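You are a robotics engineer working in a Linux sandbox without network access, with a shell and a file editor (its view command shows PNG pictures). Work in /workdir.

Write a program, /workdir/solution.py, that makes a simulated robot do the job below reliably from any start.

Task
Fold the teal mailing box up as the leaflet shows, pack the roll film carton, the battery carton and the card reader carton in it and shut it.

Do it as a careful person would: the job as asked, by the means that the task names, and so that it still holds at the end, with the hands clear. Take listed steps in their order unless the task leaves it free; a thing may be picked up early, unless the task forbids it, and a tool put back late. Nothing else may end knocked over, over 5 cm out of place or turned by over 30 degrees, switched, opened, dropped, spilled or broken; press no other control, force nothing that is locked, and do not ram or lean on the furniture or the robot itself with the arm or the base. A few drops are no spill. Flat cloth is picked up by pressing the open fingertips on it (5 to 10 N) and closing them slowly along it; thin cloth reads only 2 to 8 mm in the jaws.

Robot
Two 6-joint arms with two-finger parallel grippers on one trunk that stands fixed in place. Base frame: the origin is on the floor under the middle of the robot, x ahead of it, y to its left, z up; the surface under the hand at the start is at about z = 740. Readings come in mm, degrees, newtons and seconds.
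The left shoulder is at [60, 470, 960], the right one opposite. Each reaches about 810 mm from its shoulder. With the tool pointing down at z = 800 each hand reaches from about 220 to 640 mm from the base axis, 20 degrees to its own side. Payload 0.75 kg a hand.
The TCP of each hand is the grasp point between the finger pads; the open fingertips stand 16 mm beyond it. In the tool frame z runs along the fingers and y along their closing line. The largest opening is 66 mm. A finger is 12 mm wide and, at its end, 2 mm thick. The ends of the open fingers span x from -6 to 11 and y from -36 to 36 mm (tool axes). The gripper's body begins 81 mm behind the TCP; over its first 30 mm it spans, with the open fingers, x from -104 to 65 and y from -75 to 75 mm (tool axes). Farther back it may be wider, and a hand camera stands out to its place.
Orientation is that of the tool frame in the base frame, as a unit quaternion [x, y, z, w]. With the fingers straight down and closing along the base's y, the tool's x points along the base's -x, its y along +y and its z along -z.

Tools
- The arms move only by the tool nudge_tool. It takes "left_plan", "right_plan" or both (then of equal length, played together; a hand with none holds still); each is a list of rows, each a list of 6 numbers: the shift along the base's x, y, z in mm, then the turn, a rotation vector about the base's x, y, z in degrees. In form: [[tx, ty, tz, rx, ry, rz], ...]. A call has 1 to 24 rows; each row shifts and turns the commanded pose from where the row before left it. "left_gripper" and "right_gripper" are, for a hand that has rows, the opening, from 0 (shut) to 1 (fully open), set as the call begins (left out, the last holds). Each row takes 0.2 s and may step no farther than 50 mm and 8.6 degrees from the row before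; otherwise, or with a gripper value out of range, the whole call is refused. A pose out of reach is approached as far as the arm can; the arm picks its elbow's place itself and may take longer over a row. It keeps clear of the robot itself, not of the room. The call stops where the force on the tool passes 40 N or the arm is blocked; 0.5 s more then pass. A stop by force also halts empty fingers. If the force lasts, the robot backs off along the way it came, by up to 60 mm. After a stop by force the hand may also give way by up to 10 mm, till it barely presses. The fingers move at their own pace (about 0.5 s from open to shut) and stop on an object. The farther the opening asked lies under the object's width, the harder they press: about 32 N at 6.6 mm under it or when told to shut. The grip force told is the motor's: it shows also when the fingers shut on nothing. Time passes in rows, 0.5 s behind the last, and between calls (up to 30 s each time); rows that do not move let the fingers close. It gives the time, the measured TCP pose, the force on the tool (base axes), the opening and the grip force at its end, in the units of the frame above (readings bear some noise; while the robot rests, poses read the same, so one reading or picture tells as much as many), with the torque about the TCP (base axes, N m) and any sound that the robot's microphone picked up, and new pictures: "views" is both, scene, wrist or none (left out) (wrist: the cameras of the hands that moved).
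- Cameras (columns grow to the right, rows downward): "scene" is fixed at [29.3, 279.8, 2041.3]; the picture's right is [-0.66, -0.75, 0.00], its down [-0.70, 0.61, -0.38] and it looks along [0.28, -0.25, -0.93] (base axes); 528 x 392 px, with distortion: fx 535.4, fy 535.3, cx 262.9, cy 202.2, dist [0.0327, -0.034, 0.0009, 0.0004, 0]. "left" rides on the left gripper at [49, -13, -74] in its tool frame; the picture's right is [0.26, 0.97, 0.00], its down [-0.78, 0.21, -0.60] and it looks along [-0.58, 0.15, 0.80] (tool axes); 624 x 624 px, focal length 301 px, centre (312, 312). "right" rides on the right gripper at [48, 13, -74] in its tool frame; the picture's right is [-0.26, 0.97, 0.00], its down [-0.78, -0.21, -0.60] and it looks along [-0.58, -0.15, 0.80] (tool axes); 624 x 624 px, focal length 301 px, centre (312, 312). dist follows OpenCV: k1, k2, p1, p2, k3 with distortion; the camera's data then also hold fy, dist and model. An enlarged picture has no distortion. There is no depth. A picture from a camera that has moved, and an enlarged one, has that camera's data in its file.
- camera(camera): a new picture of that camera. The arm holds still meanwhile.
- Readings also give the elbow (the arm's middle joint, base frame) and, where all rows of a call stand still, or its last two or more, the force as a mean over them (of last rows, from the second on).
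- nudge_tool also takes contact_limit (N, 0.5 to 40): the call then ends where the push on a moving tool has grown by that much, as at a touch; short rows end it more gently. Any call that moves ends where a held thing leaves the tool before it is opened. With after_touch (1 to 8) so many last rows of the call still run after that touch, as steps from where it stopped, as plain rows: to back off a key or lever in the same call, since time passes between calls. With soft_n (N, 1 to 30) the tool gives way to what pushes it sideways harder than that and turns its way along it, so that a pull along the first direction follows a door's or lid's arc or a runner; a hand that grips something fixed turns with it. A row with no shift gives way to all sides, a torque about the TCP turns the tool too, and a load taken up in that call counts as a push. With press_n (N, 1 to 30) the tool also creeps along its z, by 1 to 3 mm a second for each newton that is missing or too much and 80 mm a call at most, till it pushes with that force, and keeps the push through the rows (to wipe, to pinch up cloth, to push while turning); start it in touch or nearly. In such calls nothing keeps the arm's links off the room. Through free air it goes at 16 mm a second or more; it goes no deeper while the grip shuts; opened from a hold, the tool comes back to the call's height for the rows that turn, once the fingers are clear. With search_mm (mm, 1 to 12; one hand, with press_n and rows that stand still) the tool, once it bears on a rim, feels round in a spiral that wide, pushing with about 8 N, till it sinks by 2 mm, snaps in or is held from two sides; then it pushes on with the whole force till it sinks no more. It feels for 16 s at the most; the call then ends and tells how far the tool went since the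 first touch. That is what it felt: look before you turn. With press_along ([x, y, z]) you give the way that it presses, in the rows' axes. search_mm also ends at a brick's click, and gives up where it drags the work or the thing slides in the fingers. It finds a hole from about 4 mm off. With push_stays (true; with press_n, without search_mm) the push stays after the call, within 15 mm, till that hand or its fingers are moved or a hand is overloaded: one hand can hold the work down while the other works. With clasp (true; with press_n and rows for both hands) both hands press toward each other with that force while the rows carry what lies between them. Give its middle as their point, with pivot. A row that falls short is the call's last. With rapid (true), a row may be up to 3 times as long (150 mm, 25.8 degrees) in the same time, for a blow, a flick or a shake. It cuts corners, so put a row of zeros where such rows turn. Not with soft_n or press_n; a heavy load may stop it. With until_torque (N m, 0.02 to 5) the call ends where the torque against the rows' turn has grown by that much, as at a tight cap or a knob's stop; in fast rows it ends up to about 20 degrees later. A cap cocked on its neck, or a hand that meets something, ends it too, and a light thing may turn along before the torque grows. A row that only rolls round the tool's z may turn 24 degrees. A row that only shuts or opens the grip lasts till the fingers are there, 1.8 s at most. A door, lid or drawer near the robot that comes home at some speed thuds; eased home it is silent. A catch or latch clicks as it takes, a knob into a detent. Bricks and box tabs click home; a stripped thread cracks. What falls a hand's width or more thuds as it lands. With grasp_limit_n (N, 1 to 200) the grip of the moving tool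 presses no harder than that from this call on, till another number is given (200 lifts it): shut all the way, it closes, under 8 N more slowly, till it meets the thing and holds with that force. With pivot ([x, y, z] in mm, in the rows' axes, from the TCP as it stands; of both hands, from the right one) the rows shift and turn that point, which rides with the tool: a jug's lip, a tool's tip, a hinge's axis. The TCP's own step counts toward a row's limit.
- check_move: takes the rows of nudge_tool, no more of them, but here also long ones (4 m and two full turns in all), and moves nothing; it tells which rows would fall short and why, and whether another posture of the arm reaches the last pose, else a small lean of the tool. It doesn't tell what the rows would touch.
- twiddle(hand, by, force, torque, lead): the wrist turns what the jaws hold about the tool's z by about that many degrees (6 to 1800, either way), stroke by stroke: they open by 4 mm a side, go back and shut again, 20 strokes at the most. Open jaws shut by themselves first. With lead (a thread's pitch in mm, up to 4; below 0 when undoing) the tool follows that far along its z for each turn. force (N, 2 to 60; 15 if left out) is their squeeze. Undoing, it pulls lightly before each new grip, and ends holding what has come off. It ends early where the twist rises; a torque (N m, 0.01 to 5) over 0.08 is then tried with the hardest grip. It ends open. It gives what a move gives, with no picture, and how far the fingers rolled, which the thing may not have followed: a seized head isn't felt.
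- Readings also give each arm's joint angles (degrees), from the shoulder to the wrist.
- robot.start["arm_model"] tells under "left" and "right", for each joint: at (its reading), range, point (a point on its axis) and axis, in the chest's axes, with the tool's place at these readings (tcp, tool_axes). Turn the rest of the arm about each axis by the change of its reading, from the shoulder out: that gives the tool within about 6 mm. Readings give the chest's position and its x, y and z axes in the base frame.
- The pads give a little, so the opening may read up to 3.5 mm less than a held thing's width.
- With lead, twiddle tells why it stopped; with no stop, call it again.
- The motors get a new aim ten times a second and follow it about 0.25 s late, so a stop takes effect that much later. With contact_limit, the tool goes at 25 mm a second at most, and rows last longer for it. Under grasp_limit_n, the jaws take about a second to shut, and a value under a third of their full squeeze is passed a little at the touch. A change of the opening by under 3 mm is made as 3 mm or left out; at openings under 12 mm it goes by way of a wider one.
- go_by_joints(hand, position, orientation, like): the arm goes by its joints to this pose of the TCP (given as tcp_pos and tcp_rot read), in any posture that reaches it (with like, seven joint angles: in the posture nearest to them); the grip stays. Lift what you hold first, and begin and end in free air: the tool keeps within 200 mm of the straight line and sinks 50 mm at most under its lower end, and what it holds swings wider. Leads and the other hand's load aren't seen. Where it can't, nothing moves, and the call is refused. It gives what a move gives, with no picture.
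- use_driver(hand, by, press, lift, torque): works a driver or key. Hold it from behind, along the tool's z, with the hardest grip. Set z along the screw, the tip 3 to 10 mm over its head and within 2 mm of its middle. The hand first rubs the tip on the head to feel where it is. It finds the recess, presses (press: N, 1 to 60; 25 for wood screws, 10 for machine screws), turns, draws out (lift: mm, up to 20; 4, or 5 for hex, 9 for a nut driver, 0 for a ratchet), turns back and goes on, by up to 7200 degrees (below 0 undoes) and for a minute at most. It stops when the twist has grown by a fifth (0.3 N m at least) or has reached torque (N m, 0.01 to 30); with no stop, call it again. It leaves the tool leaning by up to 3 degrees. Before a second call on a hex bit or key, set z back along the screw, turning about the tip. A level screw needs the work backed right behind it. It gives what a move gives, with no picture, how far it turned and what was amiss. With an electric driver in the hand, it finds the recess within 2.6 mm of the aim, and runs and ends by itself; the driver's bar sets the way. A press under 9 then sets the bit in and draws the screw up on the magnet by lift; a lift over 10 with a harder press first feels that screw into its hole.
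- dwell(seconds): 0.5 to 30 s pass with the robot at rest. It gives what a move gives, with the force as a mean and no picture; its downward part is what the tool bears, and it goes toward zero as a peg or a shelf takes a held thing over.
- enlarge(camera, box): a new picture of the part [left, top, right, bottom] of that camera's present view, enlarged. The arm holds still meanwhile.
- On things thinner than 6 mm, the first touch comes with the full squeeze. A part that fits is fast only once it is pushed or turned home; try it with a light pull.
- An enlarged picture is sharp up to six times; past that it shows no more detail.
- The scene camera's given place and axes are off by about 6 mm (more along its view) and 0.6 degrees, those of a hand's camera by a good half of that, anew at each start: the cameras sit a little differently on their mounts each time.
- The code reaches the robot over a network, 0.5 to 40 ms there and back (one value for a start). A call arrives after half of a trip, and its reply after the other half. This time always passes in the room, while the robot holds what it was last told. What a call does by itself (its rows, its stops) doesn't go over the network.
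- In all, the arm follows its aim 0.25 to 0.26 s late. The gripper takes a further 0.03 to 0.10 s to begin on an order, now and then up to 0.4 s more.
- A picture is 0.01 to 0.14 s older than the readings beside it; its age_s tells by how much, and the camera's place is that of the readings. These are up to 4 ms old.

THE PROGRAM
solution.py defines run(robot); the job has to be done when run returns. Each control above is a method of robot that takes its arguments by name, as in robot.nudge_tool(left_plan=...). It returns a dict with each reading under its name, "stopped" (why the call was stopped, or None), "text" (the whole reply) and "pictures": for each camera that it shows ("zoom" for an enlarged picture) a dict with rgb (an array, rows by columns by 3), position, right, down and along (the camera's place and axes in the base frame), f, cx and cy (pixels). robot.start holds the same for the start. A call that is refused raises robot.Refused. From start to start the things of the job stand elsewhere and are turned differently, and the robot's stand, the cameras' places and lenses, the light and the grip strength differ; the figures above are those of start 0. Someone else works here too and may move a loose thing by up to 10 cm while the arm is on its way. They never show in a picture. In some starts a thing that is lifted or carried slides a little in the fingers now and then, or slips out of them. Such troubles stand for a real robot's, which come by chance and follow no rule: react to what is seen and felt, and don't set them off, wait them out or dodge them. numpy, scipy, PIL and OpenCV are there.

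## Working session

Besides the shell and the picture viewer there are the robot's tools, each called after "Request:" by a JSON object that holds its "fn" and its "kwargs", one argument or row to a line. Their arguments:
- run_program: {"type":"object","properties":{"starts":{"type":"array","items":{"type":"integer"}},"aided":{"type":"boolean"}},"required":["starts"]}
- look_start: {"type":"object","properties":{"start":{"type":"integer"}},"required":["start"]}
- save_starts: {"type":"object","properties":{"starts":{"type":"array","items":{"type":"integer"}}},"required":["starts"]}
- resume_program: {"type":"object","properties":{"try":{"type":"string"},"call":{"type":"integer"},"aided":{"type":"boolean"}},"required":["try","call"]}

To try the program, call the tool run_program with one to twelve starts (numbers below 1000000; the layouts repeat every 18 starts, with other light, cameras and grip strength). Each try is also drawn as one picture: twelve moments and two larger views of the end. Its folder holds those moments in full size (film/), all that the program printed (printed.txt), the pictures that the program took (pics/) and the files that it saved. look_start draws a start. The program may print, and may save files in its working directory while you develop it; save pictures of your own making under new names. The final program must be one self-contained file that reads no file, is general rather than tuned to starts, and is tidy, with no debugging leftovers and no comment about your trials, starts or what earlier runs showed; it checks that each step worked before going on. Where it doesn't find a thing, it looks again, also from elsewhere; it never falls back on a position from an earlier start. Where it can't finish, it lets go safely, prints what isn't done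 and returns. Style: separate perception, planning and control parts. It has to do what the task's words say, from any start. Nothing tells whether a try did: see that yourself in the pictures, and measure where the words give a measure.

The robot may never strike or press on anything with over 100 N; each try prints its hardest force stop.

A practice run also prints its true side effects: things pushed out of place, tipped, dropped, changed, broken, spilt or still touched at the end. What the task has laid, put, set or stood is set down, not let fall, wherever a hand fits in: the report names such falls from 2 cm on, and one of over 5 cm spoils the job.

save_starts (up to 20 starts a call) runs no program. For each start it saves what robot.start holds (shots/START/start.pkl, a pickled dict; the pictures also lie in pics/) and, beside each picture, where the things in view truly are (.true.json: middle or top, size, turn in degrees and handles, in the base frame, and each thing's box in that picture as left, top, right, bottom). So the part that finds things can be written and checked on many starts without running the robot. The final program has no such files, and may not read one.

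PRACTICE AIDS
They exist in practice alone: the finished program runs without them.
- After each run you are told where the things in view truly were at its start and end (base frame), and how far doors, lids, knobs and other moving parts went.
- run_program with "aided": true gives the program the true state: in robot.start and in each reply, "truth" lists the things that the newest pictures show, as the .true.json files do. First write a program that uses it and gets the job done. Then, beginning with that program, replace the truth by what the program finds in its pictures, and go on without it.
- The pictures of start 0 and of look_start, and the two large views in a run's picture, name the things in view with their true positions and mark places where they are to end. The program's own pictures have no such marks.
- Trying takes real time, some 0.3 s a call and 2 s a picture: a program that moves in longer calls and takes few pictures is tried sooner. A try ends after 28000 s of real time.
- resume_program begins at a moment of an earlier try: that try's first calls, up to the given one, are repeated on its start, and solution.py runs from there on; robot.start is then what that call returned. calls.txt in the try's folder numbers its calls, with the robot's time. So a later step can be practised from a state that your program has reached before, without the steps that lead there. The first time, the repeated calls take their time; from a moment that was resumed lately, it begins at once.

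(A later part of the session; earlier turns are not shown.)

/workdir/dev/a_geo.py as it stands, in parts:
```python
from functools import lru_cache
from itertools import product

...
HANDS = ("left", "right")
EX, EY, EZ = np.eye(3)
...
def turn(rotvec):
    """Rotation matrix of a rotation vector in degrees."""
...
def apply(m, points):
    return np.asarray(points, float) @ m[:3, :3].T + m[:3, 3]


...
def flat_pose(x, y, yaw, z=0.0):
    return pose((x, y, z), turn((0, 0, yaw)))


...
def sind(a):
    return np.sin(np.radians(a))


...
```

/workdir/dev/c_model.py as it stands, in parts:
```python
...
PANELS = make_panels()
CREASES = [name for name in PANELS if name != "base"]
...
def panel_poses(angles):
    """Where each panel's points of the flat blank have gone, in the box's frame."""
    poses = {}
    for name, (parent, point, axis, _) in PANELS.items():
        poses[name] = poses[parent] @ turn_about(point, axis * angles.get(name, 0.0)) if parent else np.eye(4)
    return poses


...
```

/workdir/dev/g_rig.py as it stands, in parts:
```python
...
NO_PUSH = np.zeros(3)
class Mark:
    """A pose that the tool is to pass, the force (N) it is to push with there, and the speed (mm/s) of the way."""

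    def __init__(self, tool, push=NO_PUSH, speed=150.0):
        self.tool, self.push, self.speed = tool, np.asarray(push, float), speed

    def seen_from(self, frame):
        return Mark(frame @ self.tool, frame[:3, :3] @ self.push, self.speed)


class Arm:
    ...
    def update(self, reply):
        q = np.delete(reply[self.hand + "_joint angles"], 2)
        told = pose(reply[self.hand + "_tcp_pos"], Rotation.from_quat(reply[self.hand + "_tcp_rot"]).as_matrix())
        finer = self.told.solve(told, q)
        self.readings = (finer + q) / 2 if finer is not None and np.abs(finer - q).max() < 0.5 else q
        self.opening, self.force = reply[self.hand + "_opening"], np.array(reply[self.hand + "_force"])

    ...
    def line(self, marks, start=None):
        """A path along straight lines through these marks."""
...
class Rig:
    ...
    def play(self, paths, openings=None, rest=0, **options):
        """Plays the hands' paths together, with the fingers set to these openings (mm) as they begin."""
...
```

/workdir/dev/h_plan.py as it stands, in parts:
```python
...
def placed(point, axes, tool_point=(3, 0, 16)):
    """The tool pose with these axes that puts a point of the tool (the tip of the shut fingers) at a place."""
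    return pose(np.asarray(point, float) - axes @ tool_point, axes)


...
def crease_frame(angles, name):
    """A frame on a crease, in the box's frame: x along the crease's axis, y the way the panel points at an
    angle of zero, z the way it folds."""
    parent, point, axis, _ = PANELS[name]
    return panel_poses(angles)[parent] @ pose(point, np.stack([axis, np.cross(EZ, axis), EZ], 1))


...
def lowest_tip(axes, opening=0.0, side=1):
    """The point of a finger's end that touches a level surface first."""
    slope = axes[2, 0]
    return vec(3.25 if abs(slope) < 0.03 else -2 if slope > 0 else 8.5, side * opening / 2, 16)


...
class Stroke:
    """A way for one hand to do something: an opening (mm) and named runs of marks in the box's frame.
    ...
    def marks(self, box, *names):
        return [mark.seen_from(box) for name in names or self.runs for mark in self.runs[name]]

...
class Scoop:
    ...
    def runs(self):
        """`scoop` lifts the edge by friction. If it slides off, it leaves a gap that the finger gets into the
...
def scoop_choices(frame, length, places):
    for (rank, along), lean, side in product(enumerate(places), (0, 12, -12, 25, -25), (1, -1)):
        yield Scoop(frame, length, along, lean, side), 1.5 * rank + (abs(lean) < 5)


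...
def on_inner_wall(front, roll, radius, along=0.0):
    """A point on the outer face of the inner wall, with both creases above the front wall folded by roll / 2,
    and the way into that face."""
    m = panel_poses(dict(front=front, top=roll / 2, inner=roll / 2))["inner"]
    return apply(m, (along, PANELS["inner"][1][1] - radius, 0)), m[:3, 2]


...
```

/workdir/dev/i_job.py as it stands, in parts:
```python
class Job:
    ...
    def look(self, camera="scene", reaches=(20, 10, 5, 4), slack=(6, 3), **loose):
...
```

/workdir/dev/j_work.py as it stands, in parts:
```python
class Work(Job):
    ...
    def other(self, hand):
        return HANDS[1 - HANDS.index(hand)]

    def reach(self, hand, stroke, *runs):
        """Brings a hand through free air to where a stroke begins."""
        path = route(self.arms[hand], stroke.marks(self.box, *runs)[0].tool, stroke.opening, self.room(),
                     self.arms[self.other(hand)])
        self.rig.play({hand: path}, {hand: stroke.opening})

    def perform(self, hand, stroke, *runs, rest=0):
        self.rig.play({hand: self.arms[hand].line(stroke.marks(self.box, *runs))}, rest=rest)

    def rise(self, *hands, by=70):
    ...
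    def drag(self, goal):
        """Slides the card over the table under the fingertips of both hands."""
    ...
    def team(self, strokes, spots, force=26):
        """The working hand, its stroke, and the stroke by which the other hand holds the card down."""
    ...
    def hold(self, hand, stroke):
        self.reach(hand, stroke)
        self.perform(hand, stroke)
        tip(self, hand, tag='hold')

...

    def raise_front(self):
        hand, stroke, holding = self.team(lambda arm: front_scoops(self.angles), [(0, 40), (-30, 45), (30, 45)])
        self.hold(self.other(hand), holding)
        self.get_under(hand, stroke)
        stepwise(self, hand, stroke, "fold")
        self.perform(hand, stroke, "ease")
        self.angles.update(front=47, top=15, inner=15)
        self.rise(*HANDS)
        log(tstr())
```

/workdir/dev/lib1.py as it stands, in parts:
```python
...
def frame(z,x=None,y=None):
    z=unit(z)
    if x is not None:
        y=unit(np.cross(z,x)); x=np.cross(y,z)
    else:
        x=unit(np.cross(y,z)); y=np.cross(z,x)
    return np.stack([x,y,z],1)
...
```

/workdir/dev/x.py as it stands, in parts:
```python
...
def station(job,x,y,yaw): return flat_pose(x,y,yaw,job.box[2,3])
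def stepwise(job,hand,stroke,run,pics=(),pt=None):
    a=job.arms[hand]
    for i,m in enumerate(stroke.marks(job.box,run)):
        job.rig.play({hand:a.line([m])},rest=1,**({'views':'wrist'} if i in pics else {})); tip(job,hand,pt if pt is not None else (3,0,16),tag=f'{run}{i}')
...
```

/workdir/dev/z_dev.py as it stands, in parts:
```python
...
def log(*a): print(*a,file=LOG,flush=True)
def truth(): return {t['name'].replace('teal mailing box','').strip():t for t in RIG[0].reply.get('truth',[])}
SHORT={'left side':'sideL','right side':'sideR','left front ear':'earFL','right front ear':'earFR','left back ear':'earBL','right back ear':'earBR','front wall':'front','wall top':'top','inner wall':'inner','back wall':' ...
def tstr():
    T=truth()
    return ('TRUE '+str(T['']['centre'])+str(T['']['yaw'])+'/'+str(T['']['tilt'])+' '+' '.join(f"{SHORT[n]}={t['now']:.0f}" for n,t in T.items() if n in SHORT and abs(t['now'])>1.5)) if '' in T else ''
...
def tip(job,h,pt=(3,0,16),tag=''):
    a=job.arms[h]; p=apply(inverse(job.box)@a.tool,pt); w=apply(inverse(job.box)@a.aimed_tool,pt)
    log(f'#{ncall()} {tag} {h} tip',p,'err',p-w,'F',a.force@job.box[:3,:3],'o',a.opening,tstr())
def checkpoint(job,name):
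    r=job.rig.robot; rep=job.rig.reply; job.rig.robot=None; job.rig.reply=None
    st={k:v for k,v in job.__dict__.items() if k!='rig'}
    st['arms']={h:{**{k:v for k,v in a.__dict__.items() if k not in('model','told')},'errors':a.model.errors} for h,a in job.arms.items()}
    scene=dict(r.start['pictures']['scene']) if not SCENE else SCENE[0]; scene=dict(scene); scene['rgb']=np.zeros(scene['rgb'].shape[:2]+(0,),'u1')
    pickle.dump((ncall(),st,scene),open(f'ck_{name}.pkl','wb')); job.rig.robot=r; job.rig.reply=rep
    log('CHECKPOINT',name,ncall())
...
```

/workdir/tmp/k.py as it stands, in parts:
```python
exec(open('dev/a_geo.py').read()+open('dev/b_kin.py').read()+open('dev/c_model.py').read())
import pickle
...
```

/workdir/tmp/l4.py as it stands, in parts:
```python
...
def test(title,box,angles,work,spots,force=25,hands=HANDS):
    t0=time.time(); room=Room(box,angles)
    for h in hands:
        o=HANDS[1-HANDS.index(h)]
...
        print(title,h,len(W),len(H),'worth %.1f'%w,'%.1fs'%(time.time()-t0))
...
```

```bash
cd /workdir && cat dev/h_plan.py dev/z_dev.py dev/x.py dev/viz.py dev/m1.py dev/m2.py dev/off.py mk.sh
```

```text
def facing(z, x):
    """Tool axes with the fingers along z and the tool's x as near to x as may be."""
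    z = unit(z)
    y = unit(np.cross(z, x))
    return np.stack([np.cross(y, z), y, z], 1)


def leaning(heading, lean, roll=0.0):
    """Tool axes: fingers down but tipped by `lean` toward the compass direction `heading`, the camera on the
    side they come from, then rolled about the fingers."""
    return turn(EZ * heading) @ turn(EY * -lean) @ np.diag([-1.0, 1, -1]) @ turn(EZ * roll)


def placed(point, axes, tool_point=(3, 0, 16)):
    """The tool pose with these axes that puts a point of the tool (the tip of the shut fingers) at a place."""
    return pose(np.asarray(point, float) - axes @ tool_point, axes)


READY = vec(30, 10, 100, 0, 60, 0)


def posture(arm, tool):
    """Joint angles for a tool pose with the wrist bent the usual way; None if there are none."""
    q = arm.kin.solve(tool, READY)
    if q is not None and q[4] < 0:
        q = np.r_[q[:3], wrap(q[3] + 180), -q[4], wrap(q[5] + 180)]
    if q is not None:
        q[3:] = wrap(q[3:])
    return q if arm.kin.margin(q) > 4 else None


def bearing(arm, point):
    return np.degrees(np.arctan2(*(np.asarray(point)[1::-1] - arm.kin.shoulder[1::-1])))


def parked(arm):
    point = vec(300, -480 * arm.kin.sign, 980)
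    return posture(arm, placed(point, leaning(bearing(arm, point), 0)))


def finger_section(opening, back):
    """Points on the fingers' surface at this distance behind their end, in the tool's frame."""
    low, high = -2 - 0.38 * min(back, 71), 8.5 + 0.176 * back + max(0, min(back, 66) - 54) * 0.57
    faces = 0.1 * back, 1.5 + min(0.435 * back, 15.5 + 0.176 * back)
    return np.array([(x, side * (opening / 2 + y), 16 - back)
                     for y in faces for x in np.linspace(low, high, 3) for side in (-1, 1)])


@lru_cache
def finger_points(opening):
    return np.concatenate([finger_section(opening, back) for back in (0, 4, 9, 14, 20, 27, 35, 44, 54, 66, 78)])


def block(xs, ys, zs, spacing=20):
    axes = [np.linspace(a, b, int(abs(b - a) / spacing) + 2) for a, b in (xs, ys, zs)]
    return np.stack(np.meshgrid(*axes), -1).reshape(-1, 3)


BODY = np.concatenate([block((-22, 20), (-76, 76), (-74, -100)), block((-110, -40), (-26, 26), (-90, -140)),
                       block((20, 63), (-25, 25), (-71, -90)), block((-25, 25), (-30, 30), (-110, -220))])


def hand_points(tool, opening):
    return apply(tool, np.concatenate([finger_points(opening), BODY]))


def survey_postures(arm, box):
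    """Postures from which the hand's camera sees the flat blank from many sides, one after the other."""
    middle = apply(box, (0, 50, 0))
    middle[:2] = np.clip(middle[:2], (280, -50), (400, 200))
    heading = bearing(arm, middle)
    postures = []
    for swing, lean, roll, height in ((0, 5, 0, 140), (-60, 30, 10, 105), (-60, 35, 80, 100), (0, 40, 130, 100),
                                      (60, 35, 50, 95), (50, 30, -50, 115), (0, 45, -120, 95), (0, 20, -70, 95)):
        axes = leaning(heading + swing, lean, roll + swing)
        sight = axes @ nominal_mount(arm.hand)[:3, 2]
        tip = middle + height * EZ - np.r_[unit(sight[:2]) * min(90, -height * np.hypot(*sight[:2]) / sight[2]), 0]
        for back in range(0, 200, 10):
            tool = placed(tip - back * vec(cosd(heading), sind(heading), 0), axes)
            tool[0, 3] -= max(0.0, hand_points(tool, 66)[:, 0].max() - 470)
            q = posture(arm, tool)
            if q is not None and 35 < q[2] < 150 and abs(q[3]) < 95 and 18 < q[4] < 115:
                postures.append(q)
                break
    return postures


def crease_frame(angles, name):
    """A frame on a crease, in the box's frame: x along the crease's axis, y the way the panel points at an
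    angle of zero, z the way it folds."""
    parent, point, axis, _ = PANELS[name]
    return panel_poses(angles)[parent] @ pose(point, np.stack([axis, np.cross(EZ, axis), EZ], 1))


def on_arc(frame, angle, radius, along=0.0, lift=0.0):
    """The point at this radius on a panel folded by this angle, `lift` off its middle plane toward its inside."""
    return apply(frame, (along, radius * cosd(angle) - lift * sind(angle), radius * sind(angle) + lift * cosd(angle)))


def lowest_tip(axes, opening=0.0, side=1):
    """The point of a finger's end that touches a level surface first."""
    slope = axes[2, 0]
    return vec(3.25 if abs(slope) < 0.03 else -2 if slope > 0 else 8.5, side * opening / 2, 16)


class Room:
    """What a hand has to keep clear of."""

    PLATE = vec(178, 0, 845)
    FAR, FAR_SLOPE = 490.0, 0.5
    RIGHT, RIGHT_HEIGHT = -60.0, 42.0

    def __init__(self, box, angles):
        self.table = box[2, 3]
        self.cards = [(inverse(box @ m), np.r_[PANELS[name][3].min(0), 0], np.r_[PANELS[name][3].max(0), CARD])
                      for name, m in panel_poses(angles).items()]

    def to_card(self, points):
        nearest = np.inf
        for back, low, high in self.cards:
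            p = apply(back, points)
            nearest = min(nearest, np.linalg.norm(np.maximum(np.maximum(low - p, p - high), 0), axis=1).min())
        return nearest

    def clearance(self, tools, opening, working=True):
        """The least distance (mm) of a hand at these poses. Working fingers may touch the table and the card."""
        fingers, body = (np.concatenate([apply(tool, part) for tool in tools]) for part in (finger_points(opening), BODY))
        x, y, z = np.concatenate([fingers, body]).T
        free = body if working else np.concatenate([fingers, body])
        height = z - self.table
        return min(np.maximum(x - self.PLATE[0], z - self.PLATE[2]).min(),
                   np.maximum(self.FAR + self.FAR_SLOPE * height - x, self.RIGHT - y).min(),
                   np.maximum(y - self.RIGHT, height - self.RIGHT_HEIGHT).min() if not working else np.inf,
                   free[:, 2].min() - self.table, self.to_card(free) - 4)


def slack(arm, tools):
    """How many degrees the arm keeps from its joints' ends, from a stretched elbow and from a straight wrist."""
    q, least = posture(arm, tools[0]), np.inf
    for tool in tools:
        q = None if q is None else arm.kin.solve(tool, q)
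        if q is None:
            return -99.0
        least = min(least, arm.kin.margin(q) - 3, q[2] - 27, q[4] - 10, 110 - abs(q[3]))
    return least


def swept(tools, opening):
    return cKDTree(np.concatenate([hand_points(tool, opening) for tool in tools]))


def gap(first, second):
    """The least distance between the spaces that two hands sweep."""
    small, large = sorted((first, second), key=lambda tree: tree.n)
    return min(large.query(small.data, distance_upper_bound=40)[0].min(), 40.0)


class Stroke:
    """A way for one hand to do something: an opening (mm) and named runs of marks in the box's frame.
    `cost` tells how much less it is liked than others."""

    def __init__(self, opening, cost=0.0, **runs):
        self.opening, self.cost, self.runs = opening, cost, runs

    def marks(self, box, *names):
        return [mark.seen_from(box) for name in names or self.runs for mark in self.runs[name]]

    def seen_from(self, frame):
        return Stroke(self.opening, self.cost, **{name: self.marks(frame, name) for name in self.runs})

    def tools(self, box):
        kept = []
        for mark in self.marks(box):
            if all(np.abs(mark.tool - tool).max() > 14 or np.abs(mark.tool - tool)[:3, :3].max() > 0.15 for tool in kept):
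                kept.append(mark.tool)
        return kept


ENOUGH = 16.0


def rated(arm, strokes, box, room):
    """Those of the strokes that can be done, each with the least of its margins and the space it sweeps."""
    found = []
    for stroke in strokes:
        tools = stroke.tools(box)
        margin = min(slack(arm, tools), ENOUGH)
        if margin > 0:
            descent = np.concatenate([apply(tools[0], finger_points(stroke.opening)) + z * EZ for z in range(0, 41, 8)])
            margin = min(margin, room.clearance(tools, stroke.opening), 3 * (room.to_card(descent) - 3))
        if margin > 0:
            found.append((margin, stroke, swept(tools, stroke.opening)))
    return found


def best_pair(first, second):
    """Of two hands' rated strokes, the two that go together best, and their worth."""
    def worth(a, b, apart=np.inf):
        margin = min(a[0], b[0], apart - 12)
        return margin - a[1].cost - b[1].cost if margin > 0 else -np.inf

    best = -np.inf, None, None
    for a, b in sorted(product(first, second), key=lambda pair: -worth(*pair)):
        if worth(a, b) <= best[0]:
            break
        best = max(best, (worth(a, b, gap(a[2], b[2])), a[1], b[1]), key=lambda choice: choice[0])
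    return best


def route(arm, goal, opening, room, other):
    """A clear path in free air from where the arm is aimed to a tool pose, which it comes down on."""
    end = posture(arm, goal)
    if end is None:
        raise Trouble(f"the {arm.hand} hand can't reach {goal[:3, 3].round()}")
    width, best = max(opening, round(arm.opening)), (-np.inf, None)
    for back, height in product((0, 50, 110, 200), (50, 100, 150, 220, 290)):
        over = []
        for tool in (arm.aimed_tool, goal):
            rise = pose((0, 0, max(room.table + height - apply(tool, (3, 0, 16))[2], 0))) @ tool
            over.append([rise, pose(back * unit(vec(0, -arm.kin.sign, 0))) @ rise])
        try:
            up = arm.line([Mark(tool) for tool in over[0]], (arm.aim, NO_PUSH))
            down = arm.line([Mark(tool) for tool in over[1]], (end, NO_PUSH))[::-1]
        except Trouble:
            continue
        across = arm.swing(down[0][0], up[-1][0])
        tools = [arm.kin.forward(q) for q in np.linspace(up[-1][0], down[0][0], 2 * len(across) + 1)]
        margin = min(room.clearance(tools, width, working=False) - 4, gap(swept(tools, width), swept([other.tool], round(other.opening))) - 8,
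                     min(q[4] for q, _ in up + down) - 6, 12)
        if margin > best[0]:
            best = margin, up + across + down[1:] + [(end, NO_PUSH)]
        if margin >= 12:
            break
    if best[0] < -2:
        raise Trouble(f"the {arm.hand} hand finds no clear way")
    return [step for step, before in zip(best[1], [None] + best[1])
            if before is None or np.abs(step[0] - before[0]).max() > 1e-3]


def holds(arm, box, spots, force):
    """Strokes that press the shut fingers on the card at one of these spots."""
    for rank, spot in enumerate(spots):
        for axes, lean in natural_axes(arm, box, (*spot, 0), (0, 10, 20, 28, 36, 44, 52), swings=(0, 25, 50)):
            over, on = (placed((*spot, z), axes, lowest_tip(axes)) for z in (CARD + 12, CARD))
            yield Stroke(0, 1.5 * rank + lean / 20, press=[Mark(over), Mark(on, speed=40), Mark(on, -force * EZ)])


def drags(arm, stages, angles, force=9):
    """Strokes, in the base frame, that press a fingertip on the card and slide it through these poses."""
    box = stages[0]
    own = -arm.kin.sign * np.sign(box[1, 1])
    spots = [(0, 100), (0, 160), (0, 45)] if own > 0 else [(0, -45), (0, -100)]
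    for stroke in holds(arm, box, spots, force):
        last = stroke.runs["press"][-1]
        way = [(stage @ last.tool)[:3, 3] for stage in stages]
        pull = 0.8 * force * unit(way[-1] - way[0] + 1e-6)
        yield Stroke(0, stroke.cost, press=stroke.marks(box),
                     slide=[Mark(stage @ last.tool, last.push + pull) for stage in stages])


def normal_at(frame, angle):
    return frame[:3, :3] @ (0, -sind(angle), cosd(angle))


def radial_at(frame, angle):
    return frame[:3, :3] @ (0, cosd(angle), sind(angle))


class Scoop:
    """Open jaws across a crease, with the inner face of the outer finger behind the panel's free edge."""

    OPENING = 56

    def __init__(self, frame, length, along, lean, side, tilt=11):
        self.frame, self.length, self.along = frame, length, along
        self.axes = frame[:3, :3] @ turn(EX * -tilt) @ turn(EY * lean) @ np.diag([-side, side, -1.0])
        self.tip = lowest_tip(self.axes, self.OPENING, side)

    def at(self, angle, radius, lift=-CARD / 2):
        return placed(on_arc(self.frame, angle, radius, self.along, lift), self.axes, self.tip)

    def bearing_on(self, angle, squeeze):
        """On the edge of the panel at this angle, pushing toward the crease and against the crease's spring."""
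        return Mark(self.at(angle, self.length), 220 / self.length * normal_at(self.frame, angle)
                    - squeeze * radial_at(self.frame, angle))

    def runs(self):
        """`scoop` lifts the edge by friction. If it slides off, it leaves a gap that the finger gets into the
        next time; `back` leads there."""
        inward = -self.frame[:3, 1]
        beside, against = self.at(0, self.length + 5, -2.5), self.at(0, self.length, -2.5)
        top = 22 + 750 / self.length
        return dict(scoop=[Mark(self.at(0, self.length + 7, 12)), Mark(beside, speed=50)] + [Mark(beside, -12 * EZ)] * 2
                    + [Mark(against, -14 * EZ + force * inward) for force in (8, 18, 18)]
                    + [Mark(against, -3 * EZ + 13 * inward)]
                    + [self.bearing_on(top * s, 12 - 2 * s) for s in (0.1, 0.25, 0.42, 0.6, 0.8, 1)],
                    back=[Mark(self.at(top, self.length + 18), speed=100)])


def scoop_choices(frame, length, places):
    for (rank, along), lean, side in product(enumerate(places), (0, 12, -12, 25, -25), (1, -1)):
        yield Scoop(frame, length, along, lean, side), 1.5 * rank + (abs(lean) < 5)


def scoops(angles, name, length, places, deepest):
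    """Strokes that fold a panel up from the table, press its crease and let it come back."""
    for scoop, cost in scoop_choices(crease_frame(angles, name), length, places):
        grip = length - 10
        yield Stroke(scoop.OPENING, cost, **scoop.runs(),
                     fold=[scoop.bearing_on(a, 7) for a in (48, 60)]
                     + [Mark(scoop.at(a, grip)) for a in np.arange(72, deepest + 1, 11)],
                     ease=[Mark(scoop.at(a, grip)) for a in np.arange(deepest - 18, 35, -18)])


def on_inner_wall(front, roll, radius, along=0.0):
    """A point on the outer face of the inner wall, with both creases above the front wall folded by roll / 2,
    and the way into that face."""
    m = panel_poses(dict(front=front, top=roll / 2, inner=roll / 2))["inner"]
    return apply(m, (along, PANELS["inner"][1][1] - radius, 0)), m[:3, 2]


def front_scoops(angles):
    """Strokes that stand the front wall up from the inner wall's end, and begin the two creases on its top."""
    frame = crease_frame(angles, "front")
    for (scoop, cost), tilt in product(scoop_choices(frame, 111.7, (0, -15, 15)), (15, 25, 35)):
        def at(out, up, force=0.0, dip=0.0):
            axes = turn(EX * np.interp(-out, (-100, -40), (0, tilt))) @ scoop.axes
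            return Mark(placed(apply(frame, (scoop.along, out, up)), axes, scoop.tip), force * vec(0, cosd(dip), -sind(dip)), 90)

        yield Stroke(scoop.OPENING, cost, **scoop.runs(),
                     fold=[at(85, 50, 6), at(70, 48, 5), at(40, 46, 5), at(0, 46, 7), at(-12, 85, 4), at(-32, 90, 5, 30),
                           at(-44, 72, 6, 60)],
                     ease=[at(-25, 90), at(10, 85), at(50, 70)])


def touching(axes, point, normal, depth):
    """The tool pose in which the shut fingers, `depth` mm behind their end, push on a point along a normal."""
    section = finger_section(0, depth)
    middle = section.mean(0)
    return placed(point - normal * ((section - middle) @ axes.T @ normal).max(), axes, middle)


def natural_axes(arm, box, point, leans, rolls=(90, -90, 0, 180), swings=(0, 25)):
    """Tool axes, in the box's frame, that suit an arm at a point of the box, each with its lean."""
    for swing, lean, roll in product(swings, leans, rolls):
        if lean or not swing:
            yield box[:3, :3].T @ leaning(bearing(arm, apply(box, point)) + swing * arm.kin.sign, lean, roll), lean


def ear_pushes(arm, box, angles, name, deepest=145):
    """Strokes that swing an ear round its crease, far enough to stay, and let it come back. They push low and
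    far out on the ear, since a push elsewhere tips the side wall instead."""
    frame = crease_frame(angles, name)
    upward = np.sign(PANELS[name][3][0, 0] * PANELS[name][2][0])
    for axes, lean in natural_axes(arm, box, on_arc(frame, 0, 0, 110 * upward), (10, 20, 30, 40), range(0, 360, 45),
                                   (-25, 0, 25, 50, 75)):
        def at(angle, lift=-CARD / 2):
            normal = unit(normal_at(frame, angle) * (1, 1, 0))
            point = on_arc(frame, angle, np.interp(angle, (30, 90), (55, 44)), 109 * upward)
            return Mark(touching(axes, point + lift * normal, normal, 6), speed=80)

        upper = apply(inverse(frame) @ at(0).tool, finger_section(0, 34))
        lever, overhang = upper[:, 1].min(), upper[:, 2].max()
        if lever > 38 and overhang < 30:
            yield Stroke(0, max(52 - lever, 0) / 2 + max(overhang - 15, 0) / 2,
                         fold=[at(0, -overhang - 13)] + [at(a) for a in np.linspace(0, deepest, 11)],
                         ease=[at(a) for a in range(deepest - 25, 35, -22)])


def side_pushes(arm, box, angles, name):
    """Strokes that push a side wall upright by its upper edge and let it come back."""
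    frame = crease_frame(angles, name)
    inward = -frame[:3, 1]
    for axes, lean in natural_axes(arm, box, on_arc(frame, 90, 53), (0, 10, 20, 30, 40), range(0, 360, 45)):
        def at(angle, lift=-CARD / 2):
            return Mark(touching(axes, on_arc(frame, angle, 53) + lift * inward, inward, 22), speed=80)

        overhang = max(0.0, -axes[:, 2] @ inward)
        yield Stroke(0, lean / 10 + 30 * overhang, fold=[at(angles[name], -14), at(angles[name]), at(80), at(102)],
                     ease=[at(60)])


import pickle,time,base64,os
np.set_printoptions(precision=1,suppress=True,linewidth=220)
LOG=open('log.txt','w'); CALLS=[]; RIG=[None]
def log(*a): print(*a,file=LOG,flush=True)
def truth(): return {t['name'].replace('teal mailing box','').strip():t for t in RIG[0].reply.get('truth',[])}
SHORT={'left side':'sideL','right side':'sideR','left front ear':'earFL','right front ear':'earFR','left back ear':'earBL','right back ear':'earBR','front wall':'front','wall top':'top','inner wall':'inner','back wall':'back','lid':'lid','lid flap':'flap','left lid wing':'wingL','right lid wing':'wingR'}
def tstr():
    T=truth()
    return ('TRUE '+str(T['']['centre'])+str(T['']['yaw'])+'/'+str(T['']['tilt'])+' '+' '.join(f"{SHORT[n]}={t['now']:.0f}" for n,t in T.items() if n in SHORT and abs(t['now'])>1.5)) if '' in T else ''
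def ncall(): return len(CALLS)+BASE[0]
BASE=[0]
def show(fit,name):
    _,b,a=fit.state()
    log(f'#{ncall()} fit {name} share {fit.share():.2f} n {fit.matched.sum()} box',b[:3,3],round(yaw_of(b),1),' '.join(f'{k}={v:.0f}' for k,v in a.items() if abs(v)>2),tstr())
    os.makedirs('fits',exist_ok=True); cv2.imwrite(f'fits/{ncall():03d}_{name}.jpg',draw_fit(fit))
    pickle.dump((fit.start,fit.prior,CALLS[-1][2].get('pictures')),open(f'fits/{ncall():03d}_{name}.pkl','wb'))
_call=Rig.call
def call(self,name,**kw):
    r=_call(self,name,**kw); RIG[0]=self
    CALLS.append((name,kw,{k:(v if k!='pictures' else {c:{a:(b if a!='rgb' else cv2.imencode('.png',b)[1]) for a,b in p.items()} for c,p in v.items()}) for k,v in r.items()},{h:(a.sent,a.wanted,a.heading) for h,a in self.arms.items()}))
    known=('t:','left_','right_','chest','left joints','right joints')
    if name in('nudge_tool','go_by_joints','dwell'):
        for l in r['text'].split('\n'):
            if not l.startswith(known): log(f'#{ncall()} !!',l[:200])
    return r
Rig.call=call
def tip(job,h,pt=(3,0,16),tag=''):
    a=job.arms[h]; p=apply(inverse(job.box)@a.tool,pt); w=apply(inverse(job.box)@a.aimed_tool,pt)
    log(f'#{ncall()} {tag} {h} tip',p,'err',p-w,'F',a.force@job.box[:3,:3],'o',a.opening,tstr())
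def checkpoint(job,name):
    r=job.rig.robot; rep=job.rig.reply; job.rig.robot=None; job.rig.reply=None
    st={k:v for k,v in job.__dict__.items() if k!='rig'}
    st['arms']={h:{**{k:v for k,v in a.__dict__.items() if k not in('model','told')},'errors':a.model.errors} for h,a in job.arms.items()}
    scene=dict(r.start['pictures']['scene']) if not SCENE else SCENE[0]; scene=dict(scene); scene['rgb']=np.zeros(scene['rgb'].shape[:2]+(0,),'u1')
    pickle.dump((ncall(),st,scene),open(f'ck_{name}.pkl','wb')); job.rig.robot=r; job.rig.reply=rep
    log('CHECKPOINT',name,ncall())
SCENE=[]
def restore(robot,blob):
    n,st,scene=pickle.loads(base64.b64decode(blob)); BASE[0]=n; SCENE.append(scene)
    job=Work.__new__(Work); job.rig=Rig.__new__(Rig); job.rig.robot=robot; job.rig.arms={h:Arm(h) for h in HANDS}; job.rig.reply=robot.start
    robot.start.setdefault('pictures',{})['scene']=scene
    arms=st.pop('arms'); job.__dict__.update(st); job.arms=job.rig.arms
    for h,a in arms.items():
        job.arms[h].model=ArmModel(h,a.pop('errors')); job.arms[h].__dict__.update(a)
    RIG[0]=job.rig
    return job
def run(robot):
    t=time.time()
    try: main(restore(robot,BLOB) if 'BLOB' in globals() else Work(robot))
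    except Trouble as e: log('TROUBLE',e); print('TROUBLE',e)
    finally: pickle.dump(CALLS,open('log.pkl','wb')); log('real s',round(time.time()-t))
def now(name): return [t for n,t in truth().items() if SHORT.get(n)==name][0]['now']
def station(job,x,y,yaw): return flat_pose(x,y,yaw,job.box[2,3])
def stepwise(job,hand,stroke,run,pics=(),pt=None):
    a=job.arms[hand]
    for i,m in enumerate(stroke.marks(job.box,run)):
        job.rig.play({hand:a.line([m])},rest=1,**({'views':'wrist'} if i in pics else {})); tip(job,hand,pt if pt is not None else (3,0,16),tag=f'{run}{i}')
def mv(job,hand,marks,rest=1,**kw):
    job.rig.play({hand:job.arms[hand].line([m.seen_from(job.box) for m in marks])},rest=rest,**kw)
def where(job,h,pt): return apply(inverse(job.box)@job.arms[h].tool,pt)
def draw_fit(fit,scale=1):
    m=cv2.resize(fit.picture.rgb[:,:,::-1],None,fx=scale,fy=scale).copy()
    if hasattr(fit,'pixels'):
      for p,ok,sh,e in zip(fit.pixels,fit.matched,fit.shown,fit.ends):
        cv2.circle(m,tuple(int(round(x*16)) for x in (p+.5)*scale-.5),20,((0,255,0) if e else (0,255,255)) if ok else ((0,0,255) if sh else (255,0,0)),-1,cv2.LINE_AA,4)
    return m
def tile(I,cols,S,fn='/workdir/tmp/t.png'):
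    I=[cv2.resize(m,(S,int(m.shape[0]*S/m.shape[1])),interpolation=cv2.INTER_AREA) for m in I]
    rows=[]
    for i in range(0,len(I),cols):
        H=max(m.shape[0] for m in I[i:i+cols]); c=np.zeros((H,S*cols,3),np.uint8)
        for j,m in enumerate(I[i:i+cols]): c[:m.shape[0],j*S:(j+1)*S]=m
        rows.append(c)
    cv2.imwrite(fn,np.vstack(rows))
def load_pic(path):
    import json
    c=json.load(open(path[:-4]+'.json')); c['rgb']=cv2.imread(path)[:,:,::-1]; return c
np.set_printoptions(precision=1,suppress=True,linewidth=220)
def main(job):
    job.raise_front(); job.look(front=15,top=10,inner=10); checkpoint(job,'raised')
def main(job):
    name='sideL'; spots = [(0, -45), (0, 45), (40, -45)]
    hand, stroke, holding = job.team(lambda arm: scoops(job.angles, name, 53.3, (0, -25, 25, -45, 45), 150), spots, 30)
    job.hold(job.other(hand), holding); job.reach(hand,stroke)
    T=stroke.runs['scoop'][0].tool; axes=T[:3,:3]; a=job.arms[hand]
    pt=lowest_tip(axes,56,-np.sign(T[0,1])); F=crease_frame(job.angles,name); out=F[:3,1]; L=53.3
    at=lambda an,r,lift=-1.5: placed(on_arc(F,an,r,25,lift),axes,pt)
    for down,inw,n in ((5,9,3),(12,9,3),(12,14,3),(12,14,1),(12,18,3),(18,14,3),(12,6,3)):
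        mv(job,hand,[Mark(at(0,L+7,10)),Mark(at(0,L+4,-2.5),speed=50),Mark(at(0,L,-2.5),-down*EZ),Mark(at(0,L,-2.5),-down*EZ-(inw+0.5*down)*out)],rest=2)
        p0=where(job,hand,pt); o0=a.opening; f0=a.force@job.box[:3,:3]
        mv(job,hand,[Mark(at(0,L,-2.5),-2*EZ-inw*out)]+[Mark(at(x,L),-inw*out) for x in np.linspace(0,12,n+1)[1:]],rest=0)
        p1=where(job,hand,pt); t1=now(name); o1=a.opening; f1=a.force@job.box[:3,:3]
        job.rig.call('dwell',seconds=1); p2=where(job,hand,pt); t2=now(name)
        log(down,inw,n,'start',p0,o0,f0,'lift',p1,t1,o1,f1,'slip %.1f'%(p1[2]-p0[2]-L*sind(t1)),'later %.1f'%(p2[2]-p0[2]-L*sind(t2)),tstr())
        mv(job,hand,[Mark(at(6,L+12))],rest=0)
import glob,time,pickle,sys
exec(''.join(open(f).read() for f in sorted(glob.glob('/workdir/dev/[a-y]_*.py'))+['/workdir/dev/viz.py']))
def rundir(run): return sorted(glob.glob('/workdir/runs/'+('' if run=='last' else run)+'*'))[-1]
def loadlog(run): return pickle.load(open(rundir(run)+'/log.pkl','rb'))
def pic(p):
    p=dict(p); p['rgb']=cv2.imdecode(p['rgb'],1); return Picture(p)
def meas(r,h): return pose(r[h+'_tcp_pos'],Rotation.from_quat(r[h+'_tcp_rot']).as_matrix())
def joints(r,h):
    a=Arm(h); a.update(r); return a.readings
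#!/bin/bash
# usage: mk.sh main.py [checkpoint.pkl]
cd /workdir/dev; cat [a-y]_*.py viz.py z_dev.py x.py "$1" > ../solution.py
if [ -n "$2" ]; then echo "BLOB='$(base64 -w0 /workdir/runs/$2)'" >> ../solution.py; python3 -c "
import pickle;print('resume at call',pickle.load(open('/workdir/runs/$2','rb'))[0])"; fi
python3 -m py_compile ../solution.py
```

```bash
cd /workdir && cut -c1-260 runs/021_start5/log.txt; echo; cut -c1-260 runs/020_start5/log.txt; ls runs/021_start5 runs/021_start5/film; cat tile.py; cat tmp/l4.py
```

```text
team right 10.9
#134 hold left tip [ 0.3 39.8  3.3] err [ 0.1 -0.2  0.3] F [-1.6 -0.2 23.8] o 0.0 TRUE [316.0, 167.0, 741.0]0.0/0 earBR=74 earBL=72 sideR=70 sideL=69 earFR=73 earFL=72
#136 scoop right tip [  -3.  -142.2   52.4] err [-3.2  0.5 -6.8] F [ -6.3 -17.    0.8] o 57.2 TRUE [316.0, 167.0, 741.0]0.0/0 inner=12 top=13 earBR=74 front=13 earBL=72 earFL=72 earFR=73 sideR=70 sideL=69
#138 scoop right tip [  -1.5 -141.5   52.9] err [-1.7  1.2 -6.3] F [ -5.5 -15.9   1.1] o 57.2 TRUE [316.0, 167.0, 741.0]0.0/0 inner=12 top=13 earBR=74 front=13 earBL=72 earFR=73 earFL=72 sideR=70 sideL=69
#139 fold0 right tip [  -1.6 -126.5   65.4] err [-1.8  3.7  4.5] F [ 6.4  9.7 -0.8] o 56.6 TRUE [316.0, 167.0, 741.0]0.0/0 inner=18 top=41 earBR=74 earBL=72 front=4 earFR=73 earFL=72 sideR=70 sideL=69
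#140 fold1 right tip [  -1.8 -111.1   72.4] err [-2.1  5.8  9.5] F [4.6 8.6 1.3] o 56.0 TRUE [316.0, 167.0, 741.0]0.0/0 inner=18 earBR=74 top=63 earBL=72 earFR=73 earFL=72 sideR=70 sideL=69
#141 fold2 right tip [ -1.2 -86.2  77.8] err [-1.4  5.8 10.2] F [1.6 1.5 6.8] o 55.2 TRUE [316.0, 167.0, 741.0]0.0/0 inner=17 earBR=74 earBL=72 top=95 earFR=73 earFL=72 sideR=70 sideL=69
#142 fold3 right tip [ -3.3 -47.4  71.9] err [-3.5  4.7  4.2] F [ -6.6 -12.    2.9] o 55.8 TRUE [316.0, 167.0, 741.0]0.0/0 earBR=74 earBL=72 earFL=73 earFR=73 inner=5 top=56 sideR=69 sideL=69
#143 fold4 right tip [ -3.1 -37.3 107.8] err [-3.3  2.8  1.1] F [-0.9 -1.4 -6.2] o 55.8 TRUE [316.0, 167.0, 741.0]0.0/0 earBR=74 earBL=72 sideR=69 earFL=73 earFR=73 sideL=69 inner=5 top=56
#144 fold5 right tip [ -3.4 -18.4 110.2] err [-3.7  1.6 -1.4] F [ -7.1 -13.1   2.8] o 55.8 TRUE [316.0, 167.0, 741.0]0.0/0 earBR=74 earBL=72 sideR=69 sideL=69 earFL=73 earFR=73 inner=5 top=56
#145 fold6 right tip [-3.3 -9.1 85.2] err [-3.5 -1.1 -8.4] F [ -5.8 -12.1   3.6] o 55.8 TRUE [316.0, 167.0, 741.0]0.0/0 earBR=74 earBL=72 sideR=69 earFL=73 earFR=73 sideL=69 inner=5 top=56
TRUE [316.0, 167.0, 741.0]0.0/0 earBR=74 earBL=72 sideR=69 sideL=69 inner=5 earFR=73 earFL=73 top=56
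#148 fit scene share 0.84 n 321 box [318.7 170.9 739.5] 0.6 front=24 top=18 inner=19 sideL=70 earFL=73 earBL=72 sideR=69 earFR=74 earBR=74 TRUE [316.0, 167.0, 741.0]0.0/0 earBR=74 earBL=72 sideR=69 sideL=69 inner=5 earFR=73 earFL=73 top=56
CHECKPOINT raised 148
real s 60

team right 11.6
#134 hold left tip [-0.1 40.2  3.4] err [-0.4  0.3  0.4] F [-2.2  2.8 26.7] o 0.0 TRUE [316.0, 167.0, 741.0]0.0/0 earBR=74 earBL=72 sideR=70 sideL=69 earFR=73 earFL=72
#136 scoop right tip [   2.4 -141.1   56.5] err [-3.   1.8 -3.8] F [-0.5 -6.7 -5.2] o 57.0 TRUE [316.0, 167.0, 741.0]0.0/0 inner=12 top=13 earBR=74 front=15 earBL=72 earFR=73 earFL=72 sideR=70 sideL=69
#137 fold0 right tip [   4.2 -122.8   89.6] err [-1.2  3.9  4.2] F [ 6.  13.6 -2.7] o 55.8 TRUE [316.0, 167.0, 741.0]0.0/0 earBR=74 earBL=72 top=-2 sideR=70 front=3 earFR=73 earFL=72 sideL=69
#138 fold1 right tip [   3.8 -104.4  105.4] err [-1.6  3.5  3.5] F [ 5.8 13.  -2.7] o 55.8 TRUE [316.0, 167.0, 741.0]0.0/0 earBR=74 earBL=72 sideR=70 earFR=73 sideL=69 earFL=72 top=-2 front=3
#139 fold2 right tip [  3.9 -84.5 116.1] err [-1.5  3.6  3.4] F [ 6.3 13.2 -2.4] o 55.8 TRUE [316.0, 167.0, 741.0]0.0/0 earBR=74 earBL=72 sideR=70 sideL=69 earFR=73 earFL=72 front=3 top=-2
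#140 fold3 right tip [  2.9 -63.3 120.1] err [-2.5  2.9  3.2] F [ -5.9 -13.3   0.2] o 55.8 TRUE [316.0, 167.0, 741.0]0.0/0 earBR=74 earBL=72 sideR=70 sideL=69 earFR=73 earFL=72 front=3 top=-2
#141 fold4 right tip [  1.7 -41.5 119.4] err [-3.7  2.4  1.4] F [ -6.2 -14.2   0.9] o 55.8 TRUE [316.0, 167.0, 741.0]0.0/0 earBR=74 earBL=72 sideR=70 sideL=69 earFR=73 earFL=72 front=3 top=-2
#142 fold5 right tip [  0.4 -20.7 109.4] err [-4.9  1.8 -2.7] F [ -6.8 -15.7   0.8] o 55.8 TRUE [316.0, 167.0, 741.0]0.0/0 earBR=74 earBL=72 sideR=70 sideL=69 earFL=72 earFR=73 front=3 top=-2
#143 fold6 right tip [  0.8 -10.   93.8] err [-4.6 -0.3 -7.8] F [ -6.7 -16.    1. ] o 55.8 TRUE [316.0, 167.0, 741.0]0.0/0 earBR=74 earBL=72 sideR=70 sideL=69 earFL=72 earFR=73 front=3 top=-2
#144 fold7 right tip [ 2.1 -4.5 78.5] err [ -3.3  -2.1 -10.1] F [ -6.5 -16.3   1.4] o 55.8 TRUE [316.0, 167.0, 741.0]0.0/0 earBR=74 earBL=72 sideR=70 earFR=73 earFL=72 sideL=69 front=3
TRUE [317.0, 166.0, 741.0]0.0/0 earBR=74 earBL=72 sideR=70 sideL=69 earFR=73 earFL=72 front=3
#147 fit scene share 0.81 n 290 box [319.2 170.5 739.5] 0.7 front=32 top=15 inner=15 sideL=70 earFL=73 earBL=72 sideR=69 earFR=73 earBR=74 TRUE [317.0, 166.0, 741.0]0.0/0 earBR=74 earBL=72 sideR=70 sideL=69 earFR=73 earFL=72 front=3
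CHECKPOINT raised 147
real s 50
runs/021_start5:
calls.txt
ck_raised.pkl
film
film.png
fits
log.pkl
log.txt
pics
printed.txt
solution.py

runs/021_start5/film:
00_341s.png
01_341s.png
02_341s.png
03_362s.png
04_362s.png
05_362s.png
06_362s.png
07_362s.png
08_362s.png
09_375s.png
10_375s.png
11_375s.png
import sys,cv2,numpy as np,glob,os
# usage: tile.py run cols size names...
run=sorted(glob.glob('/workdir/runs/*'))[-1] if sys.argv[1]=='last' else glob.glob('/workdir/runs/'+sys.argv[1]+'*')[0]
cols=int(sys.argv[2]); S=int(sys.argv[3]); F=[]
for n in sys.argv[4:]:
    F+=sorted(glob.glob(run+'/'+(n if '/' in n or n.endswith('g') else 'pics/'+n+'*.png')))
I=[cv2.imread(f) for f in F]
I=[cv2.resize(m,(S,int(m.shape[0]*S/m.shape[1])),interpolation=cv2.INTER_AREA) for m in I]
rows=[]
for i in range(0,len(I),cols):
    H=max(m.shape[0] for m in I[i:i+cols]); c=np.zeros((H,S*cols,3),np.uint8)
    for j,m in enumerate(I[i:i+cols]):
        c[:m.shape[0],j*S:(j+1)*S]=m; cv2.putText(c,os.path.basename(F[i+j])[:-4],(j*S+4,16),0,0.5,(0,255,255),1,cv2.LINE_AA)
    rows.append(c)
cv2.imwrite('/workdir/tmp/t.png',np.vstack(rows)); print(run,len(F))
exec(open('dev/off.py').read())
A={h:Arm(h) for h in HANDS}
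def desc(h,s,box):
    t=s.tools(box); z=t[0][:3,2]; return f"{h} tip {apply(inverse(box)@t[0],(3,0,16)).round()} z {z.round(2)} x {t[0][:3,0].round(1)} q {posture(A[h],t[0]).round()} slack {slack(A[h],t):.0f}"
def test(title,box,angles,work,spots,force=25,hands=HANDS):
    t0=time.time(); room=Room(box,angles)
    for h in hands:
        o=HANDS[1-HANDS.index(h)]
        W=rated(A[h],work(A[h]),box,room); H=rated(A[o],holds(A[o],box,spots,force),box,room)
        w,a,b=best_pair(W,H)
        print(title,h,len(W),len(H),'worth %.1f'%w,'%.1fs'%(time.time()-t0))
        if a: print('   ',desc(h,a,box),'clear %.0f'%room.clearance(a.tools(box),a.opening),'gap %.0f'%gap(swept(a.tools(box),a.opening),swept(b.tools(box),0))); print('   ',desc(o,b,box))
if __name__=='__main__':
    test('sideR',flat_pose(315,175,0,740),{},lambda a:scoops({},'sideR',53.3,(0,-25,25,-45,45),150),[(0,-45),(0,45)])
    an=dict(sideR=68)
    test('sideL',flat_pose(385,175,0,740),an,lambda a:scoops(an,'sideL',53.3,(0,-25,25,-45,45),150),[(0,-45),(0,45)])
    an=dict(sideR=68,sideL=68); box=flat_pose(370,175,0,740)
    for e in ('earFL','earFR','earBL','earBR'):
        test(e,box,an,lambda a:ear_pushes(a,box,an,e),[(0,-45),(0,45),(0,-100),(0,100),(0,-150),(0,160)],hands=('left',))
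        print(next(ear_pushes(A['left'],box,an,e)).marks(np.eye(4))[1].tool[:3,3])
```

View /workdir/start0/pics/000_scene.png

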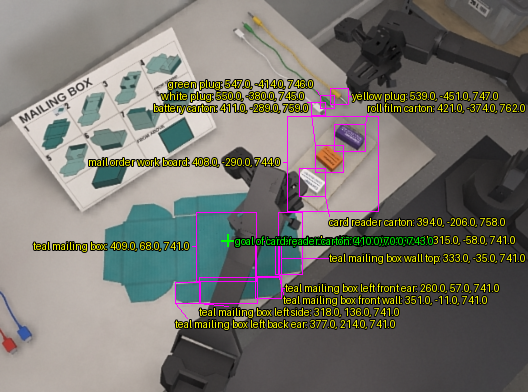

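```bash
cd /workdir && python3 - <<'E'
import re
p='dev/g_rig.py'; s=open(p).read()
s=s.replace('''    """A pose that the tool is to pass, the force (N) it is to push with there, and the speed (mm/s) of the way."""

    def __init__(self, tool, push=NO_PUSH, speed=150.0):
        self.tool, self.push, self.speed = tool, np.asarray(push, float), speed

    def seen_from(self, frame):
        return Mark(frame @ self.tool, frame[:3, :3] @ self.push, self.speed)''','''    """A pose that the tool is to pass, the force (N) it is to push with there, the speed (mm/s) of the way
    and, if the fingers are to move, their opening (mm) for the way."""

    def __init__(self, tool, push=NO_PUSH, speed=150.0, opening=None):
        self.tool, self.push, self.speed, self.opening = tool, np.asarray(push, float), speed, opening

    def seen_from(self, frame):
        return Mark(frame @ self.tool, frame[:3, :3] @ self.push, self.speed, self.opening)''')
open(p,'w').write(s)
p='dev/a_geo.py'; s=open(p).read()
s=s.replace("from itertools import product","from itertools import groupby, product"); open(p,'w').write(s)
p='dev/h_plan.py'; s=open(p).read()
i=s.index('def on_inner_wall'); j=s.index('def touching')
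s=s[:i]+'''def on_inner_wall(front, top, inner, radius, along=0.0):
    """A point on the outer face of the inner wall with the three creases at these angles, the way into
    that face, and the way along it toward its end."""
    m = panel_poses(dict(front=front, top=top, inner=inner))["inner"]
    return apply(m, (along, PANELS["inner"][1][1] - radius, 0)), m[:3, 2], -m[:3, 1]


def inner_scoops(angles):
    """Strokes that buckle the inner wall up by its end and begin the crease between it and the front wall."""
    for scoop, cost in scoop_choices(crease_frame(angles, "front"), 111.7, (0, -15, 15)):
        def at(front, top, inner):
            point, into, outward = on_inner_wall(front, top, inner, 52.1, -scoop.along)
            return Mark(placed(point, scoop.axes, scoop.tip), 4 * into - 8 * outward, 80)

        yield Stroke(scoop.OPENING, cost, **scoop.runs(), fold=[at(5, 38, 17), at(0, 60, 17), at(0, 80, 17)])


def rolls(angles):
    """Strokes in which one finger stands the front wall up and rolls the inner wall over, while the other comes
    down outside the front wall; then the two pinch the walls together."""
    begun = [angles[name] for name in ("front", "top", "inner")]
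    for lean, side, tilt in product((0, 12, -12, 24, -24), (1, -1), (15, 24)):
        def pose_at(point, tipped, opening):
            axes = turn(EX * tipped) @ turn(EY * lean) @ np.diag([-side, side, -1.0])
            return placed(point, axes, lowest_tip(axes, opening, side))

        def at(front, roll, radius, opening=64, pull=0.0):
            top = min(roll - 12, 90)
            point, into, _ = on_inner_wall(front, top, roll - top, radius)
            return Mark(pose_at(point, np.interp(roll, (100, 165), (tilt, 4)), max(opening, 9)),
                        5 * into + pull * EY, 70, opening)

        edge = on_inner_wall(*begun, 55)[0]
        behind = edge + (0, -14, -22)
        behind[2] = max(behind[2], 64 * sind(tilt) + 8)
        yield Stroke(64, abs(lean) / 12 + (tilt > 20), fold=[Mark(pose_at(behind, tilt, 64))]
                     + [at(a, 85 + a / 9, 28 + a / 9) for a in np.arange(0, 91, 15) if a > begun[0] - 10]
                     + [at(90, 110, 38, 64, 4), at(90, 125, 38, 46, 5), at(90, 145, 38, 34, 6), at(90, 165, 38, 22, 6)],
                     pinch=[at(90, 180, 38, 0, 2)])


'''+s[j:]
open(p,'w').write(s)
p='dev/j_work.py'; s=open(p).read()
s=s.replace('''        self.rig.play({hand: self.arms[hand].line(stroke.marks(self.box, *runs))}, rest=rest)
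''','''        for opening, marks in groupby(stroke.marks(self.box, *runs), lambda mark: mark.opening):
            self.rig.play({hand: self.arms[hand].line(marks)}, None if opening is None else {hand: opening}, rest)
''')
i=s.index('    def raise_front')
s=s[:i]+'''    def lift_inner(self):
        hand, stroke, holding = self.team(lambda arm: inner_scoops(self.angles), [(0, 20), (0, 40), (-30, 45), (30, 45)])
        self.hold(self.other(hand), holding)
        self.reach(hand, stroke)
        self.perform(hand, stroke, "scoop")
        tip(self, hand, tag='scoop')
        stepwise(self, hand, stroke, "fold")
        self.angles.update(top=45, inner=5)
        self.rise(*HANDS)
        log(tstr())

    def roll_front(self):
        hand, stroke, holding = self.team(lambda arm: rolls(self.angles), [(0, 20), (0, 40), (-30, 45), (30, 45)])
        self.hold(self.other(hand), holding)
        self.reach(hand, stroke)
        stepwise(self, hand, stroke, "fold")
        stepwise(self, hand, stroke, "pinch", pics=(0,))
        self.rig.play({}, {hand: 24}, rest=2)
        self.angles.update(front=90, top=90, inner=90, sideL=90, sideR=90, earFL=90, earFR=90)
        self.rise(*HANDS)
        log(tstr())
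'''
open(p,'w').write(s)
p='dev/x.py'; s=open(p).read()
s=s.replace("job.rig.play({hand:a.line([m])},rest=1,","job.rig.play({hand:a.line([m])},None if m.opening is None else {hand:m.opening},rest=1,")
s+='''def cheat(job):
    for n,t in truth().items():
        if n in SHORT: job.angles[SHORT[n]]=t['now']
'''
open(p,'w').write(s)
E
cat > tmp/l7.py <<'E'
__name__='x'; exec(open('tmp/l4.py').read())
an=dict.fromkeys(CREASES,0); an.update(sideL=69,sideR=69,earFL=72,earFR=72,earBL=72,earBR=72)
S=[(0, 20), (0, 40), (-30, 45), (30, 45)]
test('lift',flat_pose(315,172,0,740),an,lambda a:inner_scoops(an),S,hands=('right',))
an.update(top=45,inner=5)
for b in ((315,172,0),(310,130,0),(310,100,0),(310,100,-12),(330,100,0)):
    test(f'roll{b}',flat_pose(*b,740),an,lambda a:rolls(an),S,hands=('right',))
E
python3 tmp/l7.py
```

```text
lift right 20 116 worth 15.0 0.7s
    right tip [   5. -163.   20.] z [ 0.2  0.2 -1. ] x [-1.   0.  -0.2] q [64. 42. 83. -9. 40. 71.] slack 17 clear 38 gap 40
    left tip [-1. 15. 17.] z [-0.  -0.3 -0.9] x [-0.1 -0.9  0.3] q [ 38.  24. 124.  39.  28.  86.] slack 18
roll(315, 172, 0) right 6 116 worth 1.8 0.6s
    right tip [   5. -211.   19.] z [ 0.4  0.2 -0.9] x [-0.9  0.1 -0.4] q [ 65.  34. 104. -42.  24. 105.] slack 7 clear 20 gap 24
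    left tip [-0. 36. 17.] z [-0.  -0.5 -0.9] x [-0.1 -0.9  0.5] q [ 31.  23. 130.  62.  29.  59.] slack 19
roll(310, 130, 0) right 13 130 worth 7.8 0.7s
    right tip [   5. -211.   18.] z [ 0.2  0.2 -0.9] x [-1.   0.1 -0.2] q [ 57.  30. 109.  -6.  22.  64.] slack 12 clear 28 gap 24
    left tip [-1. 36. 17.] z [-0.1 -0.5 -0.9] x [-0.2 -0.9  0.5] q [ 37.  26. 124.  58.  30.  66.] slack 20
roll(310, 100, 0) right 13 130 worth 6.6 0.7s
    right tip [   0. -211.   17.] z [ 0.   0.3 -1. ] x [-1.  0.  0.] q [ 50.  29. 110.  19.  31.  35.] slack 18 clear 38 gap 28
    left tip [-30.  45.  15.] z [-0.2 -0.6 -0.8] x [-1.   0.3 -0. ] q [ 38.  28. 125.  73.  35. -43.] slack 25
roll(310, 100, -12) right 13 129 worth 10.5 0.7s
    right tip [   0. -211.   17.] z [ 0.1  0.2 -1. ] x [-1.   0.2  0. ] q [ 57.  26. 117.  13.  24.  58.] slack 14 clear 19 gap 37
    left tip [-0. 36. 18.] z [-0.1 -0.6 -0.8] x [-0.2 -0.8  0.6] q [ 36.  30. 120.  70.  35.  53.] slack 25
roll(330, 100, 0) right 12 131 worth 6.7 0.7s
    right tip [   0. -211.   17.] z [ 0.   0.3 -1. ] x [-1.  0.  0.] q [ 48.  31. 106.  19.  33.  33.] slack 16 clear 38 gap 33
    left tip [-1. 36. 18.] z [-0.1 -0.6 -0.8] x [-0.2 -0.8  0.6] q [ 35.  31. 118.  69.  35.  55.] slack 25
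```

```bash
cd /workdir && cat > dev/m1.py <<'E'
def main(job):
    job.lift_inner(); cheat(job); job.drag(station(job,310,110,-8)); cheat(job); checkpoint(job,'lifted')
    job.roll_front(); cheat(job); job.look(); checkpoint(job,'rolled')
E
./mk.sh m1.py 018_start5/ck_ears.pkl
```

```text
resume at call 132
```

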